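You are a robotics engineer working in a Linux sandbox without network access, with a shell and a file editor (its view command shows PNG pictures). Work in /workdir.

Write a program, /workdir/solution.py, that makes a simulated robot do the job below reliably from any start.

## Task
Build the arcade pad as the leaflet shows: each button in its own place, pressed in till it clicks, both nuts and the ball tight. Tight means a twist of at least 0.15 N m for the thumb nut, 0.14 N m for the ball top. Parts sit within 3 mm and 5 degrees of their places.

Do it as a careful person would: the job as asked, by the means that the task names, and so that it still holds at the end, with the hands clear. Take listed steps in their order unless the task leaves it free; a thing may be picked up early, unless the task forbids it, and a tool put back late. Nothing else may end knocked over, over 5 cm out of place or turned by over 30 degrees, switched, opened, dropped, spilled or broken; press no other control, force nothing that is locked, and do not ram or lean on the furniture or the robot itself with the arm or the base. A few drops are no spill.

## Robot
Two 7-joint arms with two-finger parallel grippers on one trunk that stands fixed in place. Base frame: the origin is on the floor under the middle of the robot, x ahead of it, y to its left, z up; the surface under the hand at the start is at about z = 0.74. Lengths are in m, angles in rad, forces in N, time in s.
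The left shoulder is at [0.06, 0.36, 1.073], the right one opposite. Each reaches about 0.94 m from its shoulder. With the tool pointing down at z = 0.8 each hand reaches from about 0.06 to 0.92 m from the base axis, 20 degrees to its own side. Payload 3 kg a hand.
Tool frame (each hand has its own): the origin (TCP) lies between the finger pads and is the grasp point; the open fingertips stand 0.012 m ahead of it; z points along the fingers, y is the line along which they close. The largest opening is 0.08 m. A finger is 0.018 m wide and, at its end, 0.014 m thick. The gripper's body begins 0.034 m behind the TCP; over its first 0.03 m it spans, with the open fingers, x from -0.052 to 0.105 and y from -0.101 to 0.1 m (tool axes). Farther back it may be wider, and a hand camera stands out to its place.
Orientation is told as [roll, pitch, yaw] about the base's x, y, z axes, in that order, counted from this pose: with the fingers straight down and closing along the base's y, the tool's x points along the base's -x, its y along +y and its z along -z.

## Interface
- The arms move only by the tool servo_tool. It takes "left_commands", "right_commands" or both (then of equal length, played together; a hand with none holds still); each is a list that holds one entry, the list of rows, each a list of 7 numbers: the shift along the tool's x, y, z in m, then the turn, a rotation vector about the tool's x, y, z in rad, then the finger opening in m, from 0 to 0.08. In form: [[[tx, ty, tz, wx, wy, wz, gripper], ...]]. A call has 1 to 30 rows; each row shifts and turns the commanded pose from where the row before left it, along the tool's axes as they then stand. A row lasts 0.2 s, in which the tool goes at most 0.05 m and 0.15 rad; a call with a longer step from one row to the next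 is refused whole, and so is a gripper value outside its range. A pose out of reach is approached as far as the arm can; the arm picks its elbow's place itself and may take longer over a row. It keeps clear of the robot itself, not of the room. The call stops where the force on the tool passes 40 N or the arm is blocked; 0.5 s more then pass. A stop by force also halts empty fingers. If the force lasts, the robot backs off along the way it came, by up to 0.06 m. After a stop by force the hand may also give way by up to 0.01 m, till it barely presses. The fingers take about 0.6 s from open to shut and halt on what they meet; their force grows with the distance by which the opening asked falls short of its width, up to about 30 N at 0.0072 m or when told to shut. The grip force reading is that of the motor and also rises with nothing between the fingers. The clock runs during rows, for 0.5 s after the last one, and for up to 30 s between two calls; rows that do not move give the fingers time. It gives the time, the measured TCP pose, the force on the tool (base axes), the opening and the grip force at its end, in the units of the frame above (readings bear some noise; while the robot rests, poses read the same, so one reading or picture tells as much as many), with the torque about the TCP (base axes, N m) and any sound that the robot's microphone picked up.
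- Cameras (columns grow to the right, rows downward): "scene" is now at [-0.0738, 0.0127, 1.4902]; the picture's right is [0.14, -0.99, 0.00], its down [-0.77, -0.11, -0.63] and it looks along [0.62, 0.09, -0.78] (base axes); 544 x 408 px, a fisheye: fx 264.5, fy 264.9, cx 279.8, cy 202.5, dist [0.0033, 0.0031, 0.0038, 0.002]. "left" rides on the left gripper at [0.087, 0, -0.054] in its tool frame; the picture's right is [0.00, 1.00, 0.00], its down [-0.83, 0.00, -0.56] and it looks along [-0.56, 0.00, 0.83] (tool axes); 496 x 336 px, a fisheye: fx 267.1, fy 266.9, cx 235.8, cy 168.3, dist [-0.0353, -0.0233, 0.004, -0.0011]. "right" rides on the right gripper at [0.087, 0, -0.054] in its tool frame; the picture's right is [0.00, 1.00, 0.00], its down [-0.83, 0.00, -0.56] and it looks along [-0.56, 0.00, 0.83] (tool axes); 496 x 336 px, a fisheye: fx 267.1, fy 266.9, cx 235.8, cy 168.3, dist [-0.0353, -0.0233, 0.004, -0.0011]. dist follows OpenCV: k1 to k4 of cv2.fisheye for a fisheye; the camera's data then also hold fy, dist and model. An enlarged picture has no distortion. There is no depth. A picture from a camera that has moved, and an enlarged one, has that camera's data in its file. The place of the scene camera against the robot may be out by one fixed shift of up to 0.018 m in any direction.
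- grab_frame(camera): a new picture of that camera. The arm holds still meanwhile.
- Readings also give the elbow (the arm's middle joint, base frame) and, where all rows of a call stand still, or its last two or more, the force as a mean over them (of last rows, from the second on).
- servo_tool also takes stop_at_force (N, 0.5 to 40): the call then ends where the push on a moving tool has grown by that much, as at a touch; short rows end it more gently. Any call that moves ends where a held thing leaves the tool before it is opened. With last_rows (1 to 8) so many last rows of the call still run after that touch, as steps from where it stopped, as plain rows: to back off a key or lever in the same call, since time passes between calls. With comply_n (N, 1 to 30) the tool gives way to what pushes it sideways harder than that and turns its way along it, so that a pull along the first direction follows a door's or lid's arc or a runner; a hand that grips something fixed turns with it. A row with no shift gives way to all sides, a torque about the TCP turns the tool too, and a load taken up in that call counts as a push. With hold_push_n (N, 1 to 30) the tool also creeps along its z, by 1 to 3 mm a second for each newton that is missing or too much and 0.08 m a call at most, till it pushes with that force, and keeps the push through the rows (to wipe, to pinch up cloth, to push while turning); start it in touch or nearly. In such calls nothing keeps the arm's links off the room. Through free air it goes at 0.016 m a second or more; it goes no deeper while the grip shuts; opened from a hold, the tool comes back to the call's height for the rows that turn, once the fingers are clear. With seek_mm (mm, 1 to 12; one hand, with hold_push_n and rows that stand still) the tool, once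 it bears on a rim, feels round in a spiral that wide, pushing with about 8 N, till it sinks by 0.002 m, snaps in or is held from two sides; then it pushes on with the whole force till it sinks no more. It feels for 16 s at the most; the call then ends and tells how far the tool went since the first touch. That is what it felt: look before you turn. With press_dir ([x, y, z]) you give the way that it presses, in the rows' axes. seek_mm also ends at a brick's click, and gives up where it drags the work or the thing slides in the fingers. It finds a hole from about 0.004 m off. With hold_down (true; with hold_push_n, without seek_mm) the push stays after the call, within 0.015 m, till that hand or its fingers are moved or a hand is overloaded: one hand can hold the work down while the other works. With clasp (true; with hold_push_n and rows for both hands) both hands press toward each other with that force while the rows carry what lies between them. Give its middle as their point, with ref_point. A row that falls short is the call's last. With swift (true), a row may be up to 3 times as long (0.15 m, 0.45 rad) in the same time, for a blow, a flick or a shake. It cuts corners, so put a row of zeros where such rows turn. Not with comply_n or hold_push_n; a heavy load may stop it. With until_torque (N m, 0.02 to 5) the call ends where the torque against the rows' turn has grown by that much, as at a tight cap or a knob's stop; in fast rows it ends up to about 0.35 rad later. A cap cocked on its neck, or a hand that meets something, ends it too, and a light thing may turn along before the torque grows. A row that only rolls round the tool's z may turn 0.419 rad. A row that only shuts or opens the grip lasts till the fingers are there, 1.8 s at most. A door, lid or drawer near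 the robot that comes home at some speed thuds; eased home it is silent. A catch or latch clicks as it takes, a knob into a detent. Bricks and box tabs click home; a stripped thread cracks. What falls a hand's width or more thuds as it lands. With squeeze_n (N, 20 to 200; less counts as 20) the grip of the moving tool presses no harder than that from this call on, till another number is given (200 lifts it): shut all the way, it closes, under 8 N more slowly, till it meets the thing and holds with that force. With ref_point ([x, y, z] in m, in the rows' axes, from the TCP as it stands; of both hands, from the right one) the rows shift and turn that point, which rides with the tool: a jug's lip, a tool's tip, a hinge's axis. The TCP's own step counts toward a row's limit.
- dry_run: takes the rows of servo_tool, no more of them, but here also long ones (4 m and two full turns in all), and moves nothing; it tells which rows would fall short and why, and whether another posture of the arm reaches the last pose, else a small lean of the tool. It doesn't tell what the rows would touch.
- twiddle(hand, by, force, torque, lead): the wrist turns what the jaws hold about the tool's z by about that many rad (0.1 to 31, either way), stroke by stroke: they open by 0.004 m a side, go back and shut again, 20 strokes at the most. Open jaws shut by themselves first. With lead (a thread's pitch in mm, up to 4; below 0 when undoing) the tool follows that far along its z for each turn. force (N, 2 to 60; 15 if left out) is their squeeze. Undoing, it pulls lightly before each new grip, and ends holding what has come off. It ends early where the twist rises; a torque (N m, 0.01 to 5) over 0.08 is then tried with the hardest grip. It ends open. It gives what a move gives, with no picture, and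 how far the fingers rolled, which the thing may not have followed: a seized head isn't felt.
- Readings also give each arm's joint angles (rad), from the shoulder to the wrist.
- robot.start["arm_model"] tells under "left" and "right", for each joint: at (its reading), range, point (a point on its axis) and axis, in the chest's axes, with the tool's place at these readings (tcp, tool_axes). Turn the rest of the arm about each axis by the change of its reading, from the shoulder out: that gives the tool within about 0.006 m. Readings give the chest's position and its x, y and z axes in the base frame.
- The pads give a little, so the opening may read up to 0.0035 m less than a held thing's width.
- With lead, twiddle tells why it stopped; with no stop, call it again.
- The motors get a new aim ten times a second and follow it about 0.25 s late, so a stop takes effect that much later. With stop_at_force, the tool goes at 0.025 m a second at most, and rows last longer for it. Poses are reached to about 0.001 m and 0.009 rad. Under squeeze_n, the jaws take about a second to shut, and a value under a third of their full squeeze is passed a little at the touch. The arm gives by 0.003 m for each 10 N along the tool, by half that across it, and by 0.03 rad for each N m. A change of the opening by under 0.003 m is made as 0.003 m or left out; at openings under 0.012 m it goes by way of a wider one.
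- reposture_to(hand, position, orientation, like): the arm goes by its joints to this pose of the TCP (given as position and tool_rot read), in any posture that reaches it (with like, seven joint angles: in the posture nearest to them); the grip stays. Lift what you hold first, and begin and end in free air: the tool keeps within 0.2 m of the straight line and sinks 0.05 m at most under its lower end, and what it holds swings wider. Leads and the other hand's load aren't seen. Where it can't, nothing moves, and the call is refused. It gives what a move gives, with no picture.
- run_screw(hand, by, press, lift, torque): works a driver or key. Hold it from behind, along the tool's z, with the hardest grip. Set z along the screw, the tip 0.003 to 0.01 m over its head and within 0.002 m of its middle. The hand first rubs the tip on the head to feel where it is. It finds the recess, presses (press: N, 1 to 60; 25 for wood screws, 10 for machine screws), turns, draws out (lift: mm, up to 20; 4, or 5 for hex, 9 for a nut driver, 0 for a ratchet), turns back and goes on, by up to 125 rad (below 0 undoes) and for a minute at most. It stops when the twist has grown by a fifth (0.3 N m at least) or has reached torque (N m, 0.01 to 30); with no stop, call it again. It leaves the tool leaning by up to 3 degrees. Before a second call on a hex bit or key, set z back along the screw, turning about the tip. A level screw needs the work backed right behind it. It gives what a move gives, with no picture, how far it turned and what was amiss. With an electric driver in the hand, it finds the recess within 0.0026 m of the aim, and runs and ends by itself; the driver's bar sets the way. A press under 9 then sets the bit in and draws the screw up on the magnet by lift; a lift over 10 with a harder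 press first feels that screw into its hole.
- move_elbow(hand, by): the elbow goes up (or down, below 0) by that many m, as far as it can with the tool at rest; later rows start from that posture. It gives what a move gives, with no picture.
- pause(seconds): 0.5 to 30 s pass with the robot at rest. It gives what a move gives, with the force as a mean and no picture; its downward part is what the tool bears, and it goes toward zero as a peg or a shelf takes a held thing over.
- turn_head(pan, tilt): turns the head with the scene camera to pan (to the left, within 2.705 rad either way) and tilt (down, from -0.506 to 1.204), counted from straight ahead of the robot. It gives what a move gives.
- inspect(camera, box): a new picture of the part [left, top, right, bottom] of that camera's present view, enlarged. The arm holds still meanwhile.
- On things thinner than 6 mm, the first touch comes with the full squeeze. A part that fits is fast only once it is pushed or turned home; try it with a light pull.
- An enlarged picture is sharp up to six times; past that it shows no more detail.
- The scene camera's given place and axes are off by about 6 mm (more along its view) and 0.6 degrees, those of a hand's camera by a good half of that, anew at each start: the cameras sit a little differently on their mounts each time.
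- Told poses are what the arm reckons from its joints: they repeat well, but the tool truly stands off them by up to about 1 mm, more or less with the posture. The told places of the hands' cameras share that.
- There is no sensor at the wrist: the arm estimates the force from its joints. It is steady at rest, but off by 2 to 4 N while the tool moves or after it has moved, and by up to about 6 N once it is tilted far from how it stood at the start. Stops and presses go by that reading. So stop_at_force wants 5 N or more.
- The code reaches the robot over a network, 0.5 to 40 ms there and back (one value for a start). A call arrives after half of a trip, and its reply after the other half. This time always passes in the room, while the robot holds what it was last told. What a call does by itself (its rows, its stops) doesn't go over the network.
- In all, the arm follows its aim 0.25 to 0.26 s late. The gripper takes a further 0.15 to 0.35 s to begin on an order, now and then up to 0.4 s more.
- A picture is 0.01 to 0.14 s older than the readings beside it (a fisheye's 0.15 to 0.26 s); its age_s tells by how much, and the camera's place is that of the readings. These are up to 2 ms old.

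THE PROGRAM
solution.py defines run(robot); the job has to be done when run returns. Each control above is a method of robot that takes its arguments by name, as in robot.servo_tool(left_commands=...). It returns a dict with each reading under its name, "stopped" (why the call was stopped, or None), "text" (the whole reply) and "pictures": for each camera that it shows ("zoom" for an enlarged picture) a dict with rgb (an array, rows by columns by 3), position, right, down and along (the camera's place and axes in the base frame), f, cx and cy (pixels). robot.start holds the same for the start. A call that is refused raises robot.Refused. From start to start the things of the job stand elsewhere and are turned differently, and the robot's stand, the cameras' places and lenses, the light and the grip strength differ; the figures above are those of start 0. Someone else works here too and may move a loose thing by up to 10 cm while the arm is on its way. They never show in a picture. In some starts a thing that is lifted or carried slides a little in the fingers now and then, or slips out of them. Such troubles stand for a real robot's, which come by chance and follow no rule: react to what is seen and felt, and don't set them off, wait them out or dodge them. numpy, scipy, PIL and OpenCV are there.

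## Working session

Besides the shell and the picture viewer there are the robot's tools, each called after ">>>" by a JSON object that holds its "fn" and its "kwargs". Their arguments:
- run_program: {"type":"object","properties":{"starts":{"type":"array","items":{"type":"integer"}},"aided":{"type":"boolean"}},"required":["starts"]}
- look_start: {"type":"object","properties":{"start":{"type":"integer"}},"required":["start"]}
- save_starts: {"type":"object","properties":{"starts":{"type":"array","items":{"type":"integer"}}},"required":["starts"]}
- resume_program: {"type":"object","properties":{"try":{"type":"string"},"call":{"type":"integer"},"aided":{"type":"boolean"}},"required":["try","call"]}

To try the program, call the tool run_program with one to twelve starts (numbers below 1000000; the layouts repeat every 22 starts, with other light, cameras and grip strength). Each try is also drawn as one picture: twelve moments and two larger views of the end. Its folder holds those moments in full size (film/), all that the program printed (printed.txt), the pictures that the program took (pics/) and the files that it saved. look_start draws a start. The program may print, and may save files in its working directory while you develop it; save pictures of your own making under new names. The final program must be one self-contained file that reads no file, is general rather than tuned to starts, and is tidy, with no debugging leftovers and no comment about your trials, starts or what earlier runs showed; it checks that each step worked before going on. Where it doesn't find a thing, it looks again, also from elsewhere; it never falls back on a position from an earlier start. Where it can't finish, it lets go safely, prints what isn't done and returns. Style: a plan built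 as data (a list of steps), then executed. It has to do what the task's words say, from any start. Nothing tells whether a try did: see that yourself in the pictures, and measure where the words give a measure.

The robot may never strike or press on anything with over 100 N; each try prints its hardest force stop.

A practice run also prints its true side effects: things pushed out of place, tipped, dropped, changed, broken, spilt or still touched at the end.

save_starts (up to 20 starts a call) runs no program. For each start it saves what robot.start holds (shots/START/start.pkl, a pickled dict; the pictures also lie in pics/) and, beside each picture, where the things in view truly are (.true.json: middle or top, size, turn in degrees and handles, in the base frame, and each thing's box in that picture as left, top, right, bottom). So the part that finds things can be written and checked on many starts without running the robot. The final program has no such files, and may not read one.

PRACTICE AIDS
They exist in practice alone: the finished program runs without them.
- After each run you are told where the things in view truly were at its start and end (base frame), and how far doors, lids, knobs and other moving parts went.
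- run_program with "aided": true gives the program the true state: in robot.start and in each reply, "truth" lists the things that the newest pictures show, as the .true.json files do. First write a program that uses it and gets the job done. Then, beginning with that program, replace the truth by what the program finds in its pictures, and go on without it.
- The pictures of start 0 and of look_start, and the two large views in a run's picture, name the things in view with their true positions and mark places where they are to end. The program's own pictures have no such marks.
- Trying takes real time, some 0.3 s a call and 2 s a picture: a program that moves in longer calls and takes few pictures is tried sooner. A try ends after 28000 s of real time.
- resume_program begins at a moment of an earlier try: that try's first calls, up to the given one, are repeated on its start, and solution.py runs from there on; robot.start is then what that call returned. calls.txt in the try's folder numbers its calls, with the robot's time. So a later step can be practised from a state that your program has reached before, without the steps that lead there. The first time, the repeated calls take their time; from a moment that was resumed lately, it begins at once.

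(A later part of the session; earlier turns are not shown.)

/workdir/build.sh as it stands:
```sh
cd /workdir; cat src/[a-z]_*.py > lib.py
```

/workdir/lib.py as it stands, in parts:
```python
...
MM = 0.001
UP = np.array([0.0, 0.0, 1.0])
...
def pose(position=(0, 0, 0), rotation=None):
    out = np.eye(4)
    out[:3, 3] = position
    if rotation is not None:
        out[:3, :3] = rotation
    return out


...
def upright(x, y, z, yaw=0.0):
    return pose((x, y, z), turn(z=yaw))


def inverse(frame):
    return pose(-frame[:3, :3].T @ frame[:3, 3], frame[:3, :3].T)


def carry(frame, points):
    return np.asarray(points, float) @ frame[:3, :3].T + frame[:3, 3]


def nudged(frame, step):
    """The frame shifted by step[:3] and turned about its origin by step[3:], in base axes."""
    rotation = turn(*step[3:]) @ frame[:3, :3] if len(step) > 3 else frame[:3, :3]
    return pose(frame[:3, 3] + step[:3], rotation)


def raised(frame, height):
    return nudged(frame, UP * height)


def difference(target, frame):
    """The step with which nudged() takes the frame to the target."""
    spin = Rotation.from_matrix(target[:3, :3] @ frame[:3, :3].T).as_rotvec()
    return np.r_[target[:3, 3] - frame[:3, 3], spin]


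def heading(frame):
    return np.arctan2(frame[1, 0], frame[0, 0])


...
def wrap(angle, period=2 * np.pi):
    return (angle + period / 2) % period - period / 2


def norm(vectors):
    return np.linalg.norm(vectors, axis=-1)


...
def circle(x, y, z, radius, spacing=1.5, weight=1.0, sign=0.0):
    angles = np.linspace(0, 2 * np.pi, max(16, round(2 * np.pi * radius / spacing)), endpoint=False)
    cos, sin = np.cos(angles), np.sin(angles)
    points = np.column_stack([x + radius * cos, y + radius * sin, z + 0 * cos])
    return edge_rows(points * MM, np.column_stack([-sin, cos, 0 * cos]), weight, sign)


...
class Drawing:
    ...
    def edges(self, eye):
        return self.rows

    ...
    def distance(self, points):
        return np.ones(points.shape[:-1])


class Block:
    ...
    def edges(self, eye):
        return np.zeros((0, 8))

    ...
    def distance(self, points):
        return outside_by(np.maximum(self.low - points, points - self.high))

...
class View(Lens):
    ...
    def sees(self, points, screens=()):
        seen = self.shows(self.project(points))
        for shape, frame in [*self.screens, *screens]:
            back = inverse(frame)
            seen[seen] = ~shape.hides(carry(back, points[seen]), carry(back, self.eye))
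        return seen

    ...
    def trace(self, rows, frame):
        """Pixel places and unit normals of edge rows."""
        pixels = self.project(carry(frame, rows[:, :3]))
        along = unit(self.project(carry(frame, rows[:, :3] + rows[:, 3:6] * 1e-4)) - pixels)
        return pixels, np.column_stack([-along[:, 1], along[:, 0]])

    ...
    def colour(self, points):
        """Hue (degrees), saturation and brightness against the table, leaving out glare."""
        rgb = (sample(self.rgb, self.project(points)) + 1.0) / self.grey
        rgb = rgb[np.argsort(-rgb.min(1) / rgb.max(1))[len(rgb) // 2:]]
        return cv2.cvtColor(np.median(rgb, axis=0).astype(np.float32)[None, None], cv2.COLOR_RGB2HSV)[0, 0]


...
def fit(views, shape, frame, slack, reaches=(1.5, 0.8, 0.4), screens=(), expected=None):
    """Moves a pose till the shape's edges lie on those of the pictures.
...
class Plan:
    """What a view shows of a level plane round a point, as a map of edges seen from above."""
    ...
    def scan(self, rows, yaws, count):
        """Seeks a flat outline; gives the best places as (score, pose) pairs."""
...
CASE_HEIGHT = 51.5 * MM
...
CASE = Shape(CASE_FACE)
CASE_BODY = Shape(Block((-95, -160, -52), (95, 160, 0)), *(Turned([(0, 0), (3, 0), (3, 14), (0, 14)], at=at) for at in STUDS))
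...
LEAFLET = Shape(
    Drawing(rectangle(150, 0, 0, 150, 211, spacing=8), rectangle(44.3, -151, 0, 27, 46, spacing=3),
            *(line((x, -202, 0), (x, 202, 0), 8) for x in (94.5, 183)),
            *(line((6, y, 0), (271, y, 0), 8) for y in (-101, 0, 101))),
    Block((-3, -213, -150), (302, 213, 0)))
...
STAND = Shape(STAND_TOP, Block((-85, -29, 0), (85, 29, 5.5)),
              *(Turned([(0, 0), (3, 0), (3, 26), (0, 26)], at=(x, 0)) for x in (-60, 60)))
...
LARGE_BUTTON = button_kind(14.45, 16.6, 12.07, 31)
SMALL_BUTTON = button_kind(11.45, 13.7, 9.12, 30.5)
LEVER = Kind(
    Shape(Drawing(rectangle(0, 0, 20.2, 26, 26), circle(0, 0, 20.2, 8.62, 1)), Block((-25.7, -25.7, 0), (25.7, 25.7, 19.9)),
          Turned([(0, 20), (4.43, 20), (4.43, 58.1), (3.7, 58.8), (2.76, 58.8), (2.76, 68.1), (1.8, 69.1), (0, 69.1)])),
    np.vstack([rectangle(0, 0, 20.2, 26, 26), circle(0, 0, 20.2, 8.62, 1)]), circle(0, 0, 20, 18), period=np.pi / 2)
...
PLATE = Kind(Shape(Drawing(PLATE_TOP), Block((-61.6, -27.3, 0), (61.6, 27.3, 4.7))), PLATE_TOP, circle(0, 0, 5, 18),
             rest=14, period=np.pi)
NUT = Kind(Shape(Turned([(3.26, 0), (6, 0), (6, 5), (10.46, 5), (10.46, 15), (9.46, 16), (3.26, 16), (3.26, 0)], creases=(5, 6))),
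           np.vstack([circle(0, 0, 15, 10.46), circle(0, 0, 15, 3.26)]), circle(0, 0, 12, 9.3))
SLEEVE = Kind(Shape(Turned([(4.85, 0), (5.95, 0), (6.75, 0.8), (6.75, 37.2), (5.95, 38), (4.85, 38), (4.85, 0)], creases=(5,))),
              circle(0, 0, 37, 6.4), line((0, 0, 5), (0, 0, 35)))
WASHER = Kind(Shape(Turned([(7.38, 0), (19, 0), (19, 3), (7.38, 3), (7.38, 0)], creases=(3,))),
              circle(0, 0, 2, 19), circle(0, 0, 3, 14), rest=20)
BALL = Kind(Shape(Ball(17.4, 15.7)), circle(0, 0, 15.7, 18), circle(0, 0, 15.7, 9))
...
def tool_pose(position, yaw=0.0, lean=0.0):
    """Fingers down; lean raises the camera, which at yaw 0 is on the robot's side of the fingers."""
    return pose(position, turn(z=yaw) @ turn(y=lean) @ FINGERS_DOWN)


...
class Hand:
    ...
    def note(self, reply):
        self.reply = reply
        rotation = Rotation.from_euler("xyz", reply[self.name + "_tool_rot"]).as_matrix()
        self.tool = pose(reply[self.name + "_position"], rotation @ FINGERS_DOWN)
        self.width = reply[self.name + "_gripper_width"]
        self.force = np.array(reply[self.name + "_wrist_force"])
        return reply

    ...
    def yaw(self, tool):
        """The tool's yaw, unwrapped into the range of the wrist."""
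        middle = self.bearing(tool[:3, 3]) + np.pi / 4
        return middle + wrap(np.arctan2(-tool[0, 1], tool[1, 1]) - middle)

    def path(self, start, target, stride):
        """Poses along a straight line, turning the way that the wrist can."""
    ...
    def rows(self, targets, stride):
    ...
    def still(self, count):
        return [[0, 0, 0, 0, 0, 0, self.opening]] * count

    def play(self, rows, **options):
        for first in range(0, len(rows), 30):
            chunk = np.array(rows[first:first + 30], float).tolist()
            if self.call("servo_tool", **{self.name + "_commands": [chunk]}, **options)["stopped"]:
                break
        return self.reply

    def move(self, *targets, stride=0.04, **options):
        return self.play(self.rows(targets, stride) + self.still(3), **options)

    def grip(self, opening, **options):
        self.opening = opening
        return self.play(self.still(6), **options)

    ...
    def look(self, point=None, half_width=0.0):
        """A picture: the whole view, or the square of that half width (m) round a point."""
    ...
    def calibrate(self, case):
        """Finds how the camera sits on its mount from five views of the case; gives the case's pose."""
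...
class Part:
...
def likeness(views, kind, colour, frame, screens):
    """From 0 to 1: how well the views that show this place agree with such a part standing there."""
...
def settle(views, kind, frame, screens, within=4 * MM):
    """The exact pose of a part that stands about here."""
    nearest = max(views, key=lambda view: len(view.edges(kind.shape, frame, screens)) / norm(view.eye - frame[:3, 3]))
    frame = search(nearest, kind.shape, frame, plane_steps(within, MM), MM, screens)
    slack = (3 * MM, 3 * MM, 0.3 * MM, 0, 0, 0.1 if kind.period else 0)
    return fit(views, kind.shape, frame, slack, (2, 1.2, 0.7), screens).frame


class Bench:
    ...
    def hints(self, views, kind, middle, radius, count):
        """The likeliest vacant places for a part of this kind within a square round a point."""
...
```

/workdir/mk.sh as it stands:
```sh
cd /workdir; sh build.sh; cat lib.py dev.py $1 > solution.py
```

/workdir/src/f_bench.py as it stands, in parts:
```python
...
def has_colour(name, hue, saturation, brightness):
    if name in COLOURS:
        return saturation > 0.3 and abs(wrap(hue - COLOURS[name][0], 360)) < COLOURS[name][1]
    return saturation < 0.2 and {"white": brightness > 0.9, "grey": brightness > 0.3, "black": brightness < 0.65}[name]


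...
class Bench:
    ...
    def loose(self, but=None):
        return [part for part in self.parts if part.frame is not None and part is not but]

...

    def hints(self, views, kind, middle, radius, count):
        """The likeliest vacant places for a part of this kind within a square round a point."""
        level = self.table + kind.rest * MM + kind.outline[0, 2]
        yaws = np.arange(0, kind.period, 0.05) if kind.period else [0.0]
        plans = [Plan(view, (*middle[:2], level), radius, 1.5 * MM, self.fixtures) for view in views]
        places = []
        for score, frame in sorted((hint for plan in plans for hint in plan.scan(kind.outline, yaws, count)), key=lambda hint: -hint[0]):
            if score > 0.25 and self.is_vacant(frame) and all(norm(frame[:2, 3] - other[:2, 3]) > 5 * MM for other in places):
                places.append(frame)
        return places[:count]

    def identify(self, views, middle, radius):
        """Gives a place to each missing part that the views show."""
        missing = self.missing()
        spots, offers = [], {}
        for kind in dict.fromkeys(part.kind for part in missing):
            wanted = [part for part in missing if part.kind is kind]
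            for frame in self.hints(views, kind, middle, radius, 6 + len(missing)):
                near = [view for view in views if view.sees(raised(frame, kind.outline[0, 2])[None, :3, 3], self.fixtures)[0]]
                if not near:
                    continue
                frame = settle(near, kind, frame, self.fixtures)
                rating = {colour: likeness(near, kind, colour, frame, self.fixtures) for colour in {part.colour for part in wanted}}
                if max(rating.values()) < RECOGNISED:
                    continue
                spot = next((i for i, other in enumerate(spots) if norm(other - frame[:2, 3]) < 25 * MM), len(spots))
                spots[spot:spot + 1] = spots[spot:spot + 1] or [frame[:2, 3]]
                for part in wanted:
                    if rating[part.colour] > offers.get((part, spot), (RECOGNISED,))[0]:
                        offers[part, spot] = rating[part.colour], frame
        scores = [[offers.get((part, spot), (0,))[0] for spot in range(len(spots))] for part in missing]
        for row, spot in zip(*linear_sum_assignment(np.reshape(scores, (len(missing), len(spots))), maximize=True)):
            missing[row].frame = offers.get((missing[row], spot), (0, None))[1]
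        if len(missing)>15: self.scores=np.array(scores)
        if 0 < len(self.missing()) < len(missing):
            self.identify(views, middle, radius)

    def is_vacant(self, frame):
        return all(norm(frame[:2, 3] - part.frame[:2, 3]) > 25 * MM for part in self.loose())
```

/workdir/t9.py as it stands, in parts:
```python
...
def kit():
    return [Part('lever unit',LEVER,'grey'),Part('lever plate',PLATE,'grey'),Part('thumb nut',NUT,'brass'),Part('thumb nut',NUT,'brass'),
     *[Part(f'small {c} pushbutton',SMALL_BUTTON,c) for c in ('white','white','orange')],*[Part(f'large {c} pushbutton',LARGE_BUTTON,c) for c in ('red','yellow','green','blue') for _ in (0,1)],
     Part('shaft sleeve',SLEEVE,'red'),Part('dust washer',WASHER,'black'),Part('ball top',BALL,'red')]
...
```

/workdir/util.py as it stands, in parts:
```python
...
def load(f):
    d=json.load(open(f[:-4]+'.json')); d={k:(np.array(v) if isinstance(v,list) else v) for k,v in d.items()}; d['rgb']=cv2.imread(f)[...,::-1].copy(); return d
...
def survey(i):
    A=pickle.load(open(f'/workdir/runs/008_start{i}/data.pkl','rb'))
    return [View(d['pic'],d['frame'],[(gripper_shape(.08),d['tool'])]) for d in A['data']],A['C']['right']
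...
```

View /workdir/m.png

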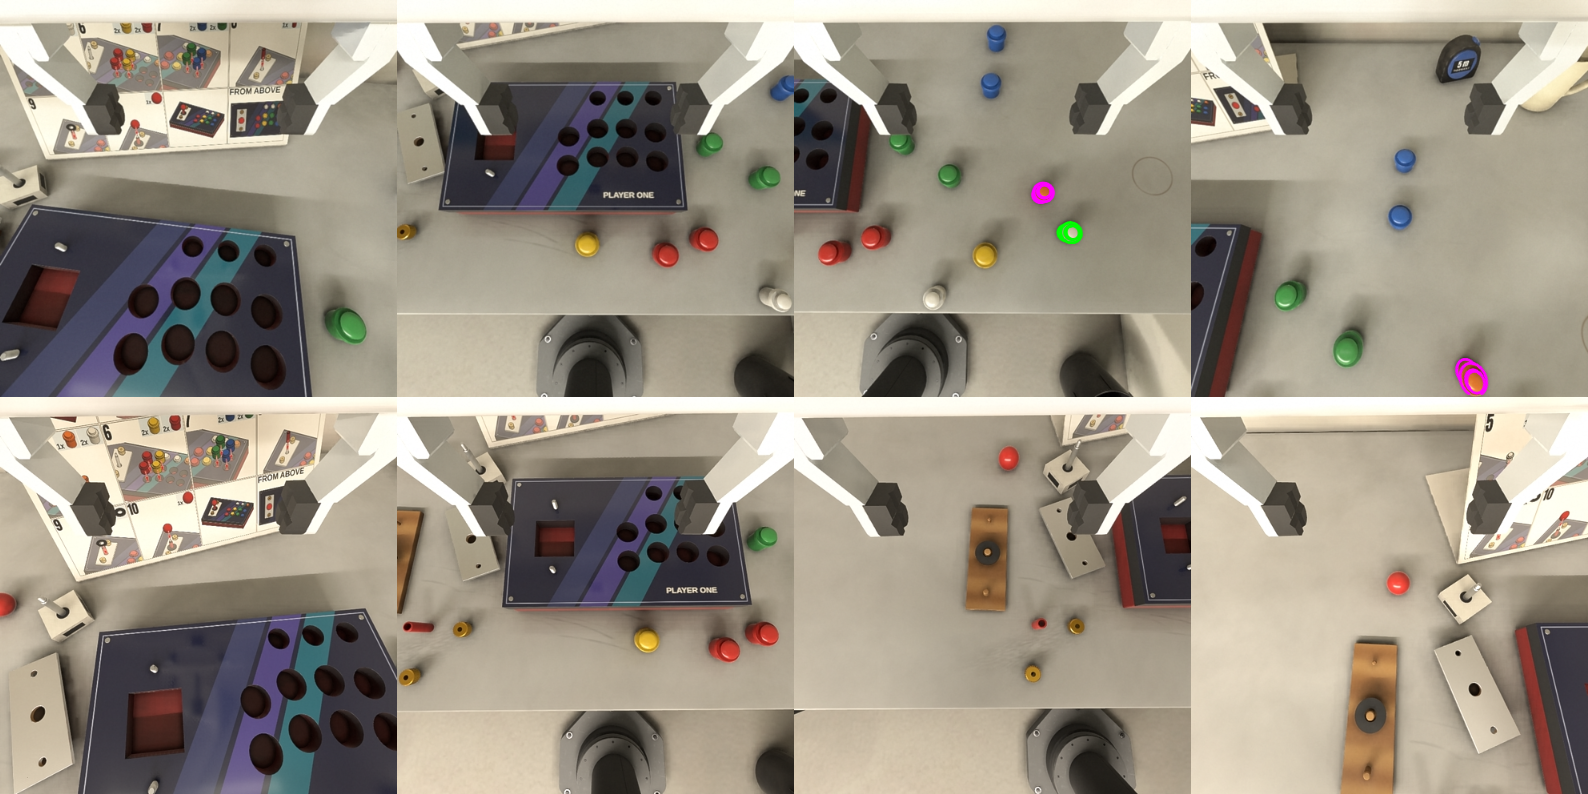

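```bash
cd /workdir && cat > t10.py <<'E'
from t9 import *
W=pickle.load(open('worlds.pkl','rb'))
V,c=survey(6); K=kit(); B=Bench(c,K); B.furniture[LEAFLET]=W[6]['leaflet']
for p,F in zip(K,W[6]['frames']): p.frame=F
for F in B.hints(V[:8],SMALL_BUTTON,c[:3,3],.62,7):
    near=[v for v in V[:8] if v.sees(raised(F,.022)[None,:3,3],B.fixtures)[0]]; G=settle(near,SMALL_BUTTON,F,B.fixtures)
    print(F[:3,3]-c[:3,3],(G-F)[:3,3],[(round(likeness([v],SMALL_BUTTON,'white',G,B.fixtures),2),v.colour(carry(G,SMALL_BUTTON.painted[:,:3]))) for v in near])
for k in (1,2):
    print([(round(s,2),f[:2,3]-c[:2,3]) for s,f in Plan(V[k],(*c[:2,3],B.table+.022),.62,.0015,B.fixtures).scan(SMALL_BUTTON.outline,[0],24)])
E
python t10.py | sed 's/np.float64//g; s/array//g; s/, dtype=float32//g'
```

```text
[-0.057  0.342 -0.051] [ 0.     0.002 -0.   ] [(0.0, ([29.887,  0.511,  0.734])), (0.0, ([30.634,  0.441,  0.854]))]
[ 0.045  0.341 -0.051] [ 0.005 -0.002 -0.   ] [(0.0, ([28.717,  0.529,  0.855])), (0.0, ([28.208,  0.534,  0.777])), (0.0, ([29.672,  0.49 ,  0.845]))]
[ 0.165  0.224 -0.051] [0.001 0.003 0.   ] [((0.09), ([32.445,  0.047,  1.057])), ((0.13), ([39.99 ,  0.056,  1.124])), (0.0, ([43.285,  0.045,  0.955])), (0.0, ([39.73 ,  0.059,  0.586])), (0.0, ([38.662,  0.133,  0.509]))]
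[-0.051  0.38  -0.051] [-0.004  0.002 -0.   ] [(0.0, ([30.393,  0.515,  0.82 ])), (0.0, ([29.2  ,  0.437,  0.829]))]
[ 0.233  0.073 -0.051] [0.004 0.001 0.   ] [(0.0, ([6.888, 0.201, 1.021])), (0.0, ([27.692,  0.091,  0.841])), (0.0, ([4.992, 0.212, 0.944]))]
[ 0.417 -0.476 -0.051] [-0.004 -0.004  0.   ] [((0.42), ([227.659,   0.158,   1.096]))]
[ 0.045 -0.21  -0.051] [-0.003 -0.001  0.001] [(0.0, ([53.218,  0.068,  0.641])), (0.0, ([89.633,  0.006,  0.826])), (0.0, ([61.881,  0.041,  0.696]))]
[((0.91), ([-0.141, -0.029])), ((0.9), ([-0.153, -0.143])), ((0.89), ([-0.132, -0.2  ])), ((0.83), ([ 0.013, -0.225])), ((0.81), ([-0.042, -0.301])), ((0.67), ([ 0.099, -0.338])), ((0.64), ([-0.121,  0.219])), ((0.62), ([-0.21 , -0.282])), ((0.61), ([-0.048, -0.278])), ((0.51), ([-0.201, -0.269])), ((0.43), ([ 0.001, -0.203])), ((0.42), ([0.219, 0.132])), ((0.41), ([-0.133, -0.188])), ((0.4), ([-0.291, -0.029])), ((0.39), ([-0.131, -0.035])), ((0.38), ([ 0.113, -0.352])), ((0.36), ([-0.24 , -0.081])), ((0.36), ([-0.294, -0.225])), ((0.36), ([-0.108, -0.159])), ((0.35), ([-0.147, -0.132])), ((0.34), ([-0.282, -0.241])), ((0.34), ([-0.24 ,  0.005])), ((0.33), ([-0.213, -0.266])), ((0.33), ([-0.172, -0.275]))]
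[((0.96), ([-0.066, -0.433])), ((0.94), ([-0.157, -0.348])), ((0.92), ([ 0.116, -0.357])), ((0.9), ([-0.131, -0.191])), ((0.9), ([-0.039, -0.294])), ((0.84), ([-0.125, -0.467])), ((0.83), ([-0.154, -0.137])), ((0.71), ([ 0.183, -0.364])), ((0.63), ([-0.21 , -0.284])), ((0.6), ([ 0.209, -0.366])), ((0.58), ([ 0.012, -0.217])), ((0.57), ([-0.147, -0.156])), ((0.52), ([ 0.093, -0.357])), ((0.5), ([-0.2  , -0.291])), ((0.47), ([-0.147, -0.354])), ((0.47), ([-0.288, -0.514])), ((0.46), ([-0.049, -0.3  ])), ((0.46), ([-0.282, -0.474])), ((0.43), ([-0.077, -0.427])), ((0.43), ([-0.175, -0.295])), ((0.42), ([-0.239, -0.556])), ((0.42), ([-0.104, -0.183])), ((0.42), ([-0.099, -0.21 ])), ((0.41), ([-0.24 , -0.219]))]
```

```bash
cd /workdir && python - <<'E'
s=open('src/f_bench.py').read()
i=s.index('    def hints('); j=s.index('    def identify(')
s=s[:i]+'''    def hints(self, views, kind, colours, middle, radius):
        """The likeliest vacant places for parts of this kind within a square round a point."""
        level = self.table + kind.rest * MM + kind.outline[0, 2]
        yaws = np.arange(0, kind.period, 0.05) if kind.period else [0.0]
        hints, places = [], []
        for view in views:
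            for score, frame in Plan(view, (*middle[:2], level), radius, 1.5 * MM, self.fixtures).scan(kind.outline, yaws, 30):
                seen = view.colour(carry(frame, kind.painted[:, :3]))
                if score > 0.25 and any(has_colour(colour, *seen) for colour in colours) and self.is_vacant(frame):
                    hints.append((score, frame))
        for _, frame in sorted(hints, key=lambda hint: -hint[0]):
            if all(norm(frame[:2, 3] - other[:2, 3]) > 5 * MM for other in places):
                places.append(frame)
        return places[:8 + 2 * len(colours)]

'''+s[j:]
s=s.replace("self.hints(views, kind, middle, radius, 6 + len(missing))","self.hints(views, kind, [part.colour for part in wanted], middle, radius)")
s=s.replace('''        return all(norm(frame[:2, 3] - part.frame[:2, 3]) > 25 * MM for part in self.loose())''',
'''        return all(part.kind.shape.distance(carry(inverse(part.frame), frame[:3, 3]) * (1, 1, 0)) > 5 * MM for part in self.loose())''')
open('src/f_bench.py','w').write(s)
s=open('t9.py').read()
i=s.index(",\n     'rival'"); j=s.index("    W[i]")
s=s[:i]+")\n"+s[j:]
open('t9.py','w').write(s)
E
sh build.sh; python t9.py
```

```text
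0 26 missing [] err 1.7 low []
1 28 missing [] err 1.5 low []
2 26 missing [] err 1.3 low [('small white', 0.59)]
3 25 missing [] err 1.6 low []
4 27 missing [] err 2.2 low []
5 27 missing [] err 3.0 low [('shaft sleev', 0.62)]
6 26 missing [] err 1.7 low []
7 26 missing [] err 1.9 low []
8 27 missing [] err 2.5 low []
9 26 missing [] err 1.8 low []
10 27 missing [] err 2.0 low []
```

```bash
cd /workdir
python - <<'E'
from t9 import *
W=pickle.load(open('worlds.pkl','rb'))
K=kit()
for i in range(11):
    c=W[i]['case']; L=inverse(W[i]['leaflet'])
    print(i,c[:2,3],'to leaflet',sorted([(round(float(LEAFLET.distance(carry(L,f[:3,3]+(0,0,.02))))*1000),p.name[:9]) for p,f in zip(K,W[i]['frames'])])[:2],'to case',sorted([(round(float(CASE_BODY.distance(carry(inverse(c),f[:3,3]+(0,0,.01))))*1000),p.name[:9]) for p,f in zip(K,W[i]['frames'])])[:3])
E
grep -n "truly\|grip" runs/007_start0/calls.txt | head -3; head -c 1200 runs/007_start0/calls.txt
```

```text
0 [0.666 0.07 ] to leaflet [(67, 'large blu'), (79, 'shaft sle')] to case [(40, 'small ora'), (50, 'large yel'), (57, 'lever uni')]
1 [0.664 0.02 ] to leaflet [(49, 'large blu'), (83, 'thumb nut')] to case [(45, 'thumb nut'), (49, 'large blu'), (52, 'small whi')]
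2 [0.715 0.02 ] to leaflet [(82, 'large gre'), (134, 'large blu')] to case [(41, 'large blu'), (58, 'large blu'), (66, 'lever uni')]
3 [0.715 0.119] to leaflet [(58, 'large yel'), (95, 'small whi')] to case [(29, 'shaft sle'), (49, 'small ora'), (57, 'lever pla')]
4 [0.717 0.169] to leaflet [(52, 'large blu'), (87, 'ball top')] to case [(38, 'large red'), (53, 'large red'), (56, 'ball top')]
5 [0.665 0.02 ] to leaflet [(39, 'small ora'), (49, 'large red')] to case [(57, 'large yel'), (67, 'large blu'), (78, 'lever pla')]
6 [0.664 0.02 ] to leaflet [(60, 'lever uni'), (103, 'ball top')] to case [(43, 'large yel'), (50, 'large red'), (57, 'large red')]
7 [ 0.665 -0.029] to leaflet [(59, 'large yel'), (130, 'dust wash')] to case [(46, 'ball top'), (50, 'small ora'), (64, 'large gre')]
8 [0.664 0.121] to leaflet [(73, 'lever uni'), (118, 'large red')] to case [(54, 'small whi'), (56, 'large blu'), (57, 'ball top')]
9 [0.666 0.119] to leaflet [(59, 'ball top'), (127, 'large yel')] to case [(47, 'large yel'), (57, 'large gre'), (64, 'small ora')]
10 [0.664 0.17 ] to leaflet [(62, 'shaft sle'), (117, 'small whi')] to case [(50, 'lever pla'), (51, 'large yel'), (52, 'large blu')]
1 3.2 s servo_tool
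2 5.7 s servo_tool
3 5.7 s inspect
4 7.5 s servo_tool
5 7.5 s inspect
6 10.2 s servo_tool
7 10.2 s inspect
8 13.7 s servo_tool
9 13.7 s inspect
10 19.0 s servo_tool
11 19.0 s inspect
12 26.0 s servo_tool
13 26.0 s inspect
14 28.1 s servo_tool
15 28.2 s inspect
16 30.1 s servo_tool
17 30.1 s inspect
18 34.3 s servo_tool
19 34.3 s inspect
20 38.0 s servo_tool
21 38.1 s inspect
22 41.2 s servo_tool
23 41.2 s inspect
24 43.2 s servo_tool
25 43.2 s inspect
26 47.3 s servo_tool
27 47.4 s inspect
28 50.7 s servo_tool
29 54.4 s servo_tool
30 54.5 s inspect
31 56.7 s servo_tool
32 56.7 s inspect
33 59.5 s servo_tool
34 59.5 s inspect
35 63.0 s servo_tool
36 63.0 s inspect
37 68.3 s servo_tool
38 68.3 s inspect
39 75.0 s servo_tool
40 75.1 s inspect
41 77.2 s servo_tool
42 77.2 s inspect
43 79.2 s servo_tool
44 79.2 s inspect
45 83.3 s servo_tool
46 83.4 s inspect
47 87.1 s servo_tool
48 87.1 s inspect
49 89.3 s servo_tool
50 89.3 s inspect
51 90.6 s servo_tool
52 90.6 s inspect
53 94.6 s servo_tool
54 94.6 s inspect
55 98.4 s servo_tool
56 98.4 s inspect
57 100.5 s servo_tool
58 100.6 s inspect
59 102.3 s servo_tool
60 102.4 s inspect
61 106.6 s servo_tool
62 106.7 s insp
```

```bash
cd /workdir && cat > dev.py <<'E'


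import pickle, time, os
np.set_printoptions(suppress=True,linewidth=160,precision=2)
def kit():
    return [Part('lever unit',LEVER,'grey'),Part('lever plate',PLATE,'grey'),Part('thumb nut',NUT,'brass'),Part('thumb nut',NUT,'brass'),
     *[Part(f'small {c} pushbutton',SMALL_BUTTON,c) for c in ('white','white','orange')],*[Part(f'large {c} pushbutton',LARGE_BUTTON,c) for c in ('red','yellow','green','blue') for _ in (0,1)],
     Part('shaft sleeve',SLEEVE,'red'),Part('dust washer',WASHER,'black'),Part('ball top',BALL,'red')]
def cached(robot,i):
    s0=pickle.load(open(f'/workdir/shots/{i}/start.pkl','rb')); now=robot.start
    class R0:
        start=s0
    L,R=Hand(R0,'left'),Hand(R0,'right'); W=pickle.load(open('/workdir/worlds.pkl','rb'))[i]
    for h in (L,R): h.robot=robot; h.note(now); h.opening=min(.08,max(0,h.width))
    f=f'/workdir/cache{i}.pkl'
    if not os.path.exists(f):
        C={}; L.move(tool_pose((.45,.55,1.05)))
        for h in (R,L):
            c=h.calibrate(W['case']); C[h.name]=(h.camera_error,h.mount,c); h.move(tool_pose((.45,.55 if h is L else -.5,1.05)))
        pickle.dump(C,open('cache.pkl','wb'))
    else: C=pickle.load(open(f,'rb'))
    for h in (L,R): h.camera_error,h.mount,h.case=C[h.name]
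    B=Bench(W['case'],kit()); B.furniture={LEAFLET:W['leaflet'],STAND:W['stand']}
    for p,F in zip(B.parts,W['frames']): p.frame=F
    return L,R,B
SHOTS=[]
def snap(v,items=()):
    im=np.ascontiguousarray(v.rgb).copy()
    for (sh,F,*sc),col in zip(items,[(0,255,0),(255,0,255),(255,255,0)]*9):
        for u in v.trace(v.edges(sh,F,*sc),F)[0]: cv2.circle(im,(int(u[0]*16),int(u[1]*16)),12,col,-1,cv2.LINE_AA,4)
    SHOTS.append(im[::-1,::-1]); ims=SHOTS+[SHOTS[0]*0]*(-len(SHOTS)%4)
    cv2.imwrite('sheet.png',np.vstack([np.hstack(ims[i:i+4]) for i in range(0,len(ims),4)])[...,::-1])
def say(h,tag):
    r=h.reply; t=r['text']; extra=[l for l in t.split('\n') if not l.startswith(('left_','right_','clock','chest','head'))]
    print(tag,'z',round((h.tool[2,3])*1000,1),'F',h.force,'w',round(h.width*1000,1),r['stopped'],{k:v for k,v in r.items() if not k.startswith(('left_','right_','clock','chest','head','text','pict','stopped'))},extra)
E
cat > e3.py <<'E'
def pick(h,B,p,height,yaw,opening,lean=0):
    k=p.kind; h.opening=opening
    g=lambda F: tool_pose(F[:3,3]+UP*height*MM,yaw(F),lean)
    h.move(pose((*h.tool[:2,3],max(h.tool[2,3],.93)),h.tool[:3,:3]),pose((*p.frame[:2,3],.93),g(p.frame)[:3,:3]),raised(g(p.frame),.06))
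    v=h.look(raised(p.frame,.015)[:3,3],.03 if not k.period else .07); F0=p.frame.copy(); F0[2,3]=h.case[2,3]-CASE_HEIGHT+k.rest*MM
    F=settle([v],k,F0,B.fixtures); print(p.name,'moved',difference(F,p.frame)*1000,likeness([v],k,p.colour,F,B.fixtures)); snap(v,[(k.shape,F)])
    h.play(h.rows([raised(g(F),.01)],.02)+h.rows([raised(g(F),0)],.02)[:0]+h.still(2)); h.move(g(F),stride=.003); say(h,'down'); T=h.tool
    h.grip(0); say(h,'grip')
    return inverse(T)@F
def measure(h,k,hold,seat):
    v=h.look(carry(h.tool@hold,(0,0,.01)),.03 if not k.period else .075); P=h.tool@hold
    r=fit([v],k.shape,P,(.002,.002,.001,.03,.03,.05 if k.period else 0),(1.5,1,.6,.4))
    w=h.look(carry(h.case,seat[:3,3]),.1); sc=[(k.shape,r.frame)]
    c=fit([w],CASE,h.case,(.003,.003,.002,.003,.003,.01),(2,1.2,.8,.5),sc)
    d=difference(c.frame@seat,r.frame)
    print('  inhand',(inverse(h.tool)@r.frame)[:3,3]*1000-hold[:3,3]*1000,difference(r.frame,P)[3:]*57.3,round(r.support,2),'case',difference(c.frame,h.case)[:3]*1000,round(c.support,2),'err',d[:3]*1000,d[3:]*57.3)
    return v,w,r,c,d
def bring(h,k,hold,seat,hover,yaw):
    T=h.case@seat@inverse(hold) if k.period else None
    if T is None:
        T=tool_pose((0,0,0),yaw); T=nudged(T,(h.case@seat)[:3,3]-(T@hold)[:3,3])
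    h.move(pose((*h.tool[:2,3],.93),h.tool[:3,:3]),pose((*T[:2,3],.93),T[:3,:3]),raised(T,hover*MM+.01)); say(h,'over')
    h.move(raised(T,hover*MM),stride=.003)
    for i in range(2):
        v,w,r,c,d=measure(h,k,hold,seat)
        if i==0: snap(v,[(k.shape,r.frame)]); snap(w,[(CASE,c.frame,[(k.shape,r.frame)])])
        if i==0: h.move(nudged(h.tool,np.r_[d[:2],-.002,0,0,d[5] if k.period else 0]),stride=.001)
    return d
def run(robot):
    L,R,B=cached(robot,0); h=L; print(robot.start.keys())
    p=B.parts[0]; hold=pick(h,B,p,50,lambda F:wrap(heading(F),np.pi/2),.03)
    hold=hold@upright(0,0,0,-heading(p.frame)+wrap(heading(p.frame),np.pi/2))
    seat=upright(0,.095,-.0202); d=bring(h,LEVER,hold,seat,26,0)
    h.move(nudged(h.tool,np.r_[d[:2],d[2]-.003]),stride=.0015,stop_at_force=6); say(h,'in')
    v,w,r,c,d=measure(h,LEVER,hold,seat); snap(w,[(CASE,c.frame),(LEVER.shape,r.frame)])
    h.grip(.03); say(h,'open'); h.move(raised(h.tool,.07))
    p=B.parts[1]; hold=pick(h,B,p,5+7,lambda F:wrap(heading(F),np.pi),.08)
    hold=hold@upright(0,0,0,-heading(p.frame)+wrap(heading(p.frame),np.pi))
    seat=upright(0,.095,0); h.move(raised(h.tool,.1))
    d=bring(h,PLATE,hold,seat,54,0)
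    h.move(nudged(h.tool,np.r_[d[:2],d[2]+.018]),stride=.002,stop_at_force=6); say(h,'in')
    v,w,r,c,d=measure(h,PLATE,hold,seat); snap(v,[(CASE,c.frame),(PLATE.shape,r.frame)])
    h.move(nudged(h.tool,np.r_[d[:2],d[2],0,0,d[5]]),stride=.001,stop_at_force=6); say(h,'in')
    v,w,r,c,d=measure(h,PLATE,hold,seat); snap(v,[(CASE,c.frame),(PLATE.shape,r.frame)])
    h.grip(.07); say(h,'open'); h.move(raised(h.tool,.07))
    v=h.look(carry(h.case,seat[:3,3]),.08); r=fit([v],PLATE.shape,h.case@seat,(.002,.002,.002,.03,.03,.03)); print(difference(r.frame,h.case@seat)*1000,r.support); snap(v,[(PLATE.shape,r.frame)])
E
sh mk.sh e3.py
```

```text
(no output)
```

>>> {"fn": "run_program", "kwargs": {"starts": [0]}}

```text
start 0: the program ran to its end; ended at 118 s after 62 calls; force stops 0; side effects: none; picture: runs/010_start0/film.png
truly, at the start (base frame, m): lever unit middle [0.514, 0.237, 0.774], turned 23.0 degrees; lever plate middle [0.755, 0.295, 0.756], turned -103.0 degrees; shaft sleeve middle [0.868, 0.389, 0.759], turned 29.0 degrees; dust washer middle [0.725, 0.401, 0.761], turned -90.0 degrees; thumb nut middle [0.699, 0.471, 0.748], turned -132.0 degrees; thumb nut middle [0.598, 0.359, 0.748], turned -83.0 degrees; ball top middle [0.628, 0.546, 0.756], turned 116.0 degrees; large red pushbutton middle [0.871, -0.225, 0.755], turned 130.0 degrees; large red pushbutton middle [0.658, -0.353, 0.755], turned -135.0 degrees; large yellow pushbutton middle [0.521, -0.068, 0.755], turned -70.0 degrees; large yellow pushbutton middle [0.583, -0.28, 0.755], turned 149.0 degrees; large green pushbutton middle [0.487, -0.386, 0.755], turned 113.0 degrees; large green pushbutton middle [0.671, -0.191, 0.755], turned -60.0 degrees; large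 blue pushbutton middle [0.826, 0.037, 0.755], turned 29.0 degrees; large blue pushbutton middle [0.492, 0.079, 0.755], turned 17.0 degrees; small white pushbutton middle [0.605, -0.148, 0.755], turned 54.0 degrees
truly, at the end (base frame, m): lever unit middle [0.666, 0.165, 0.806], turned 0.0 degrees; lever plate middle [0.665, 0.165, 0.794], turned -90.0 degrees; shaft sleeve middle [0.868, 0.389, 0.759], turned 29.0 degrees; dust washer middle [0.725, 0.401, 0.761], turned -90.0 degrees; thumb nut middle [0.699, 0.471, 0.748], turned -132.0 degrees; thumb nut middle [0.598, 0.359, 0.748], turned -83.0 degrees; ball top middle [0.628, 0.546, 0.756], turned 116.0 degrees; large red pushbutton middle [0.871, -0.225, 0.755], turned 130.0 degrees; large red pushbutton middle [0.658, -0.353, 0.755], turned -135.0 degrees; large yellow pushbutton middle [0.521, -0.068, 0.755], turned -70.0 degrees; large yellow pushbutton middle [0.583, -0.28, 0.755], turned 149.0 degrees; large green pushbutton middle [0.487, -0.386, 0.755], turned 113.0 degrees; large green pushbutton middle [0.671, -0.191, 0.755], turned -60.0 degrees; large blue pushbutton middle [0.826, 0.037, 0.755], turned 29.0 degrees; large blue pushbutton middle [0.492, 0.079, 0.755], turned 17.0 degrees; small white pushbutton middle [0.605, -0.148, 0.755], turned 54.0 degrees
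ow 18 (left hand): the force on the tool changed by as much as was asked; the commanded pose now lies on the row's line, as far along as the tool got"]
  inhand [-0.02  0.44  0.23] [ 0.18 -0.21 -0.03] 0.89 case [0.04 0.11 0.3 ] 0.69 err [-0.28 -0.43 -0.36] [-0.38  0.43  0.17]
open z 821.8 F [-1.7  0.7 -0.4] w 30.0 None {"left joints allow a turn about the tool's z of": [4.538, -2.269]} ["left joints allow a turn about the tool's z of: [4.538, -2.269]"]
lever plate moved [0.32 0.09 0.58 0.   0.   5.18] 0.8572743419137936
down z 766.0 F [-0.4  0.9 -0.2] w 80.0 None {"left joints allow a turn about the tool's z of": [4.014, -2.618]} ["left joints allow a turn about the tool's z of: [4.014, -2.618]"]
grip z 766.0 F [-0.6  0.8  0. ] w 55.2 None {"left joints allow a turn about the tool's z of": [4.014, -2.618]} ["left joints allow a turn about the tool's z of: [4.014, -2.618]"]
over z 868.1 F [-0.3 -0.2 -2. ] w 55.2 None {"left joints allow a turn about the tool's z of": [4.538, -2.269]} ["left joints allow a turn about the tool's z of: [4.538, -2.269]"]
  inhand [ 0.18  0.73 -0.23] [-0.03  0.3  -0.07] 0.98 case [-0.08  0.11  0.17] 0.8 err [ -0.15  -0.48 -54.45] [ 0.1  -0.38  0.27]
  inhand [ 0.19  0.72 -0.22] [-0.01  0.3  -0.08] 0.97 case [-0.25  0.16  0.54] 0.78 err [  0.67  -0.08 -51.71] [ 0.08 -0.38 -0.23]
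in z 821.9 F [ 1.2  2.1 -1.8] w 55.2 None {"left joints allow a turn about the tool's z of": [4.538, -2.269]} ["left joints allow a turn about the tool's z of: [4.538, -2.269]"]
  inhand [ 0.18  0.75 -0.19] [-0.26  0.2  -0.09] 0.93 case [-0.27  0.15  0.4 ] 0.7 err [  0.66   0.58 -18.29] [ 0.33 -0.29 -0.21]
in z 806.7 F [-0.3  0.8 -0.3] w 55.2 stopped in row 19 (left hand): the force on the tool changed by as much as was asked; the commanded pose now lies on the row's line, as far along as the tool got {"left joints allow a turn about the tool's z of": [4.538, -2.269]} ["left joints allow a turn about the tool's z of: [4.538, -2.269]", "stopped in row 19 (left hand): the force on the tool changed by as much as was asked; the commanded pose now lies on the row's line, as far along as the tool got"]
  inhand [ 0.17  0.77 -0.27] [-0.14  0.26 -0.06] 0.85 case [-0.01  0.14  0.4 ] 0.72 err [-0.01  0.77 -3.18] [ 0.27 -0.14 -0.23]
open z 806.7 F [ 0.4 -0.1 -2. ] w 70.1 None {"left joints allow a turn about the tool's z of": [4.538, -2.269]} ["left joints allow a turn about the tool's z of: [4.538, -2.269]"]
[-0.55 -0.15  1.18  1.54 12.35  4.47] 0.8545454545454545
```

```bash
cd /workdir && cp runs/010_start0/cache.pkl cache0.pkl; head -12 runs/010_start0/printed.txt | cut -c1-420
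python - <<'E'
s=open('dev.py').read()
i=s.index('def say')
s=s[:i]+'''def say(h,tag):
    r=h.reply; t=r['text']; extra=[l for l in t.split('\\n') if not l.startswith(('left','right','clock','chest','head','stopped in row'))]
    print(tag,'z',round((h.tool[2,3])*1000,1),'F',h.force,'w',round(h.width*1000,1),(r['stopped'] or '')[:60],extra or '')
'''
open('dev.py','w').write(s)
E
```

```text
dict_keys(['stopped', 'text', 'clock', 'left_position', 'left_tool_rot', 'left_wrist_force', 'left_moment', 'left_gripper_width', 'left_grip_force', 'left_joint angles', 'left_elbow', 'right_position', 'right_tool_rot', 'right_wrist_force', 'right_moment', 'right_gripper_width', 'right_grip_force', 'right_joint angles', 'right_elbow', 'chest position', 'chest axes', 'head pan, tilt', 'pictures', 'arm_model'])
lever unit moved [-0.8   0.31 -0.01 -0.   -0.    1.34] 0.8906547347077274
down z 789.5 F [ 0.7  0.6 -1.6] w 29.6 None {"left joints allow a turn about the tool's z of": [5.061, -2.269]} ["left joints allow a turn about the tool's z of: [5.061, -2.269]"]
grip z 789.5 F [ 0.3  0.4 -1.5] w 9.0 None {"left joints allow a turn about the tool's z of": [5.061, -2.269]} ["left joints allow a turn about the tool's z of: [5.061, -2.269]"]
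over z 857.2 F [-1.   1.5 -2.3] w 9.0 None {"left joints allow a turn about the tool's z of": [4.538, -2.269]} ["left joints allow a turn about the tool's z of: [4.538, -2.269]"]
  inhand [-0.03  0.37  0.19] [ 0.03 -0.24 -0.03] 0.87 case [0.06 0.23 0.38] 0.74 err [ -0.19  -0.68 -25.58] [-0.31  0.48 -0.4 ]
  inhand [-0.03  0.45  0.21] [ 0.18 -0.21  0.05] 0.87 case [ 0.15 -0.06  0.15] 0.77 err [  0.26  -0.33 -23.36] [-0.47  0.45  0.01]
in z 821.8 F [-1.7  0.7 -0.7] w 9.0 stopped in row 18 (left hand): the force on the tool changed by as much as was asked; the commanded pose now lies on the row's line, as far along as the tool got {"left joints allow a turn about the tool's z of": [4.538, -2.269]} ["left joints allow a turn about the tool's z of: [4.538, -2.269]", "stopped in row 18 (left hand): the force on the tool changed by as much as was asked;
  inhand [-0.02  0.44  0.23] [ 0.18 -0.21 -0.03] 0.89 case [0.04 0.11 0.3 ] 0.69 err [-0.28 -0.43 -0.36] [-0.38  0.43  0.17]
open z 821.8 F [-1.7  0.7 -0.4] w 30.0 None {"left joints allow a turn about the tool's z of": [4.538, -2.269]} ["left joints allow a turn about the tool's z of: [4.538, -2.269]"]
lever plate moved [0.32 0.09 0.58 0.   0.   5.18] 0.8572743419137936
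down z 766.0 F [-0.4  0.9 -0.2] w 80.0 None {"left joints allow a turn about the tool's z of": [4.014, -2.618]} ["left joints allow a turn about the tool's z of: [4.014, -2.618]"]
```

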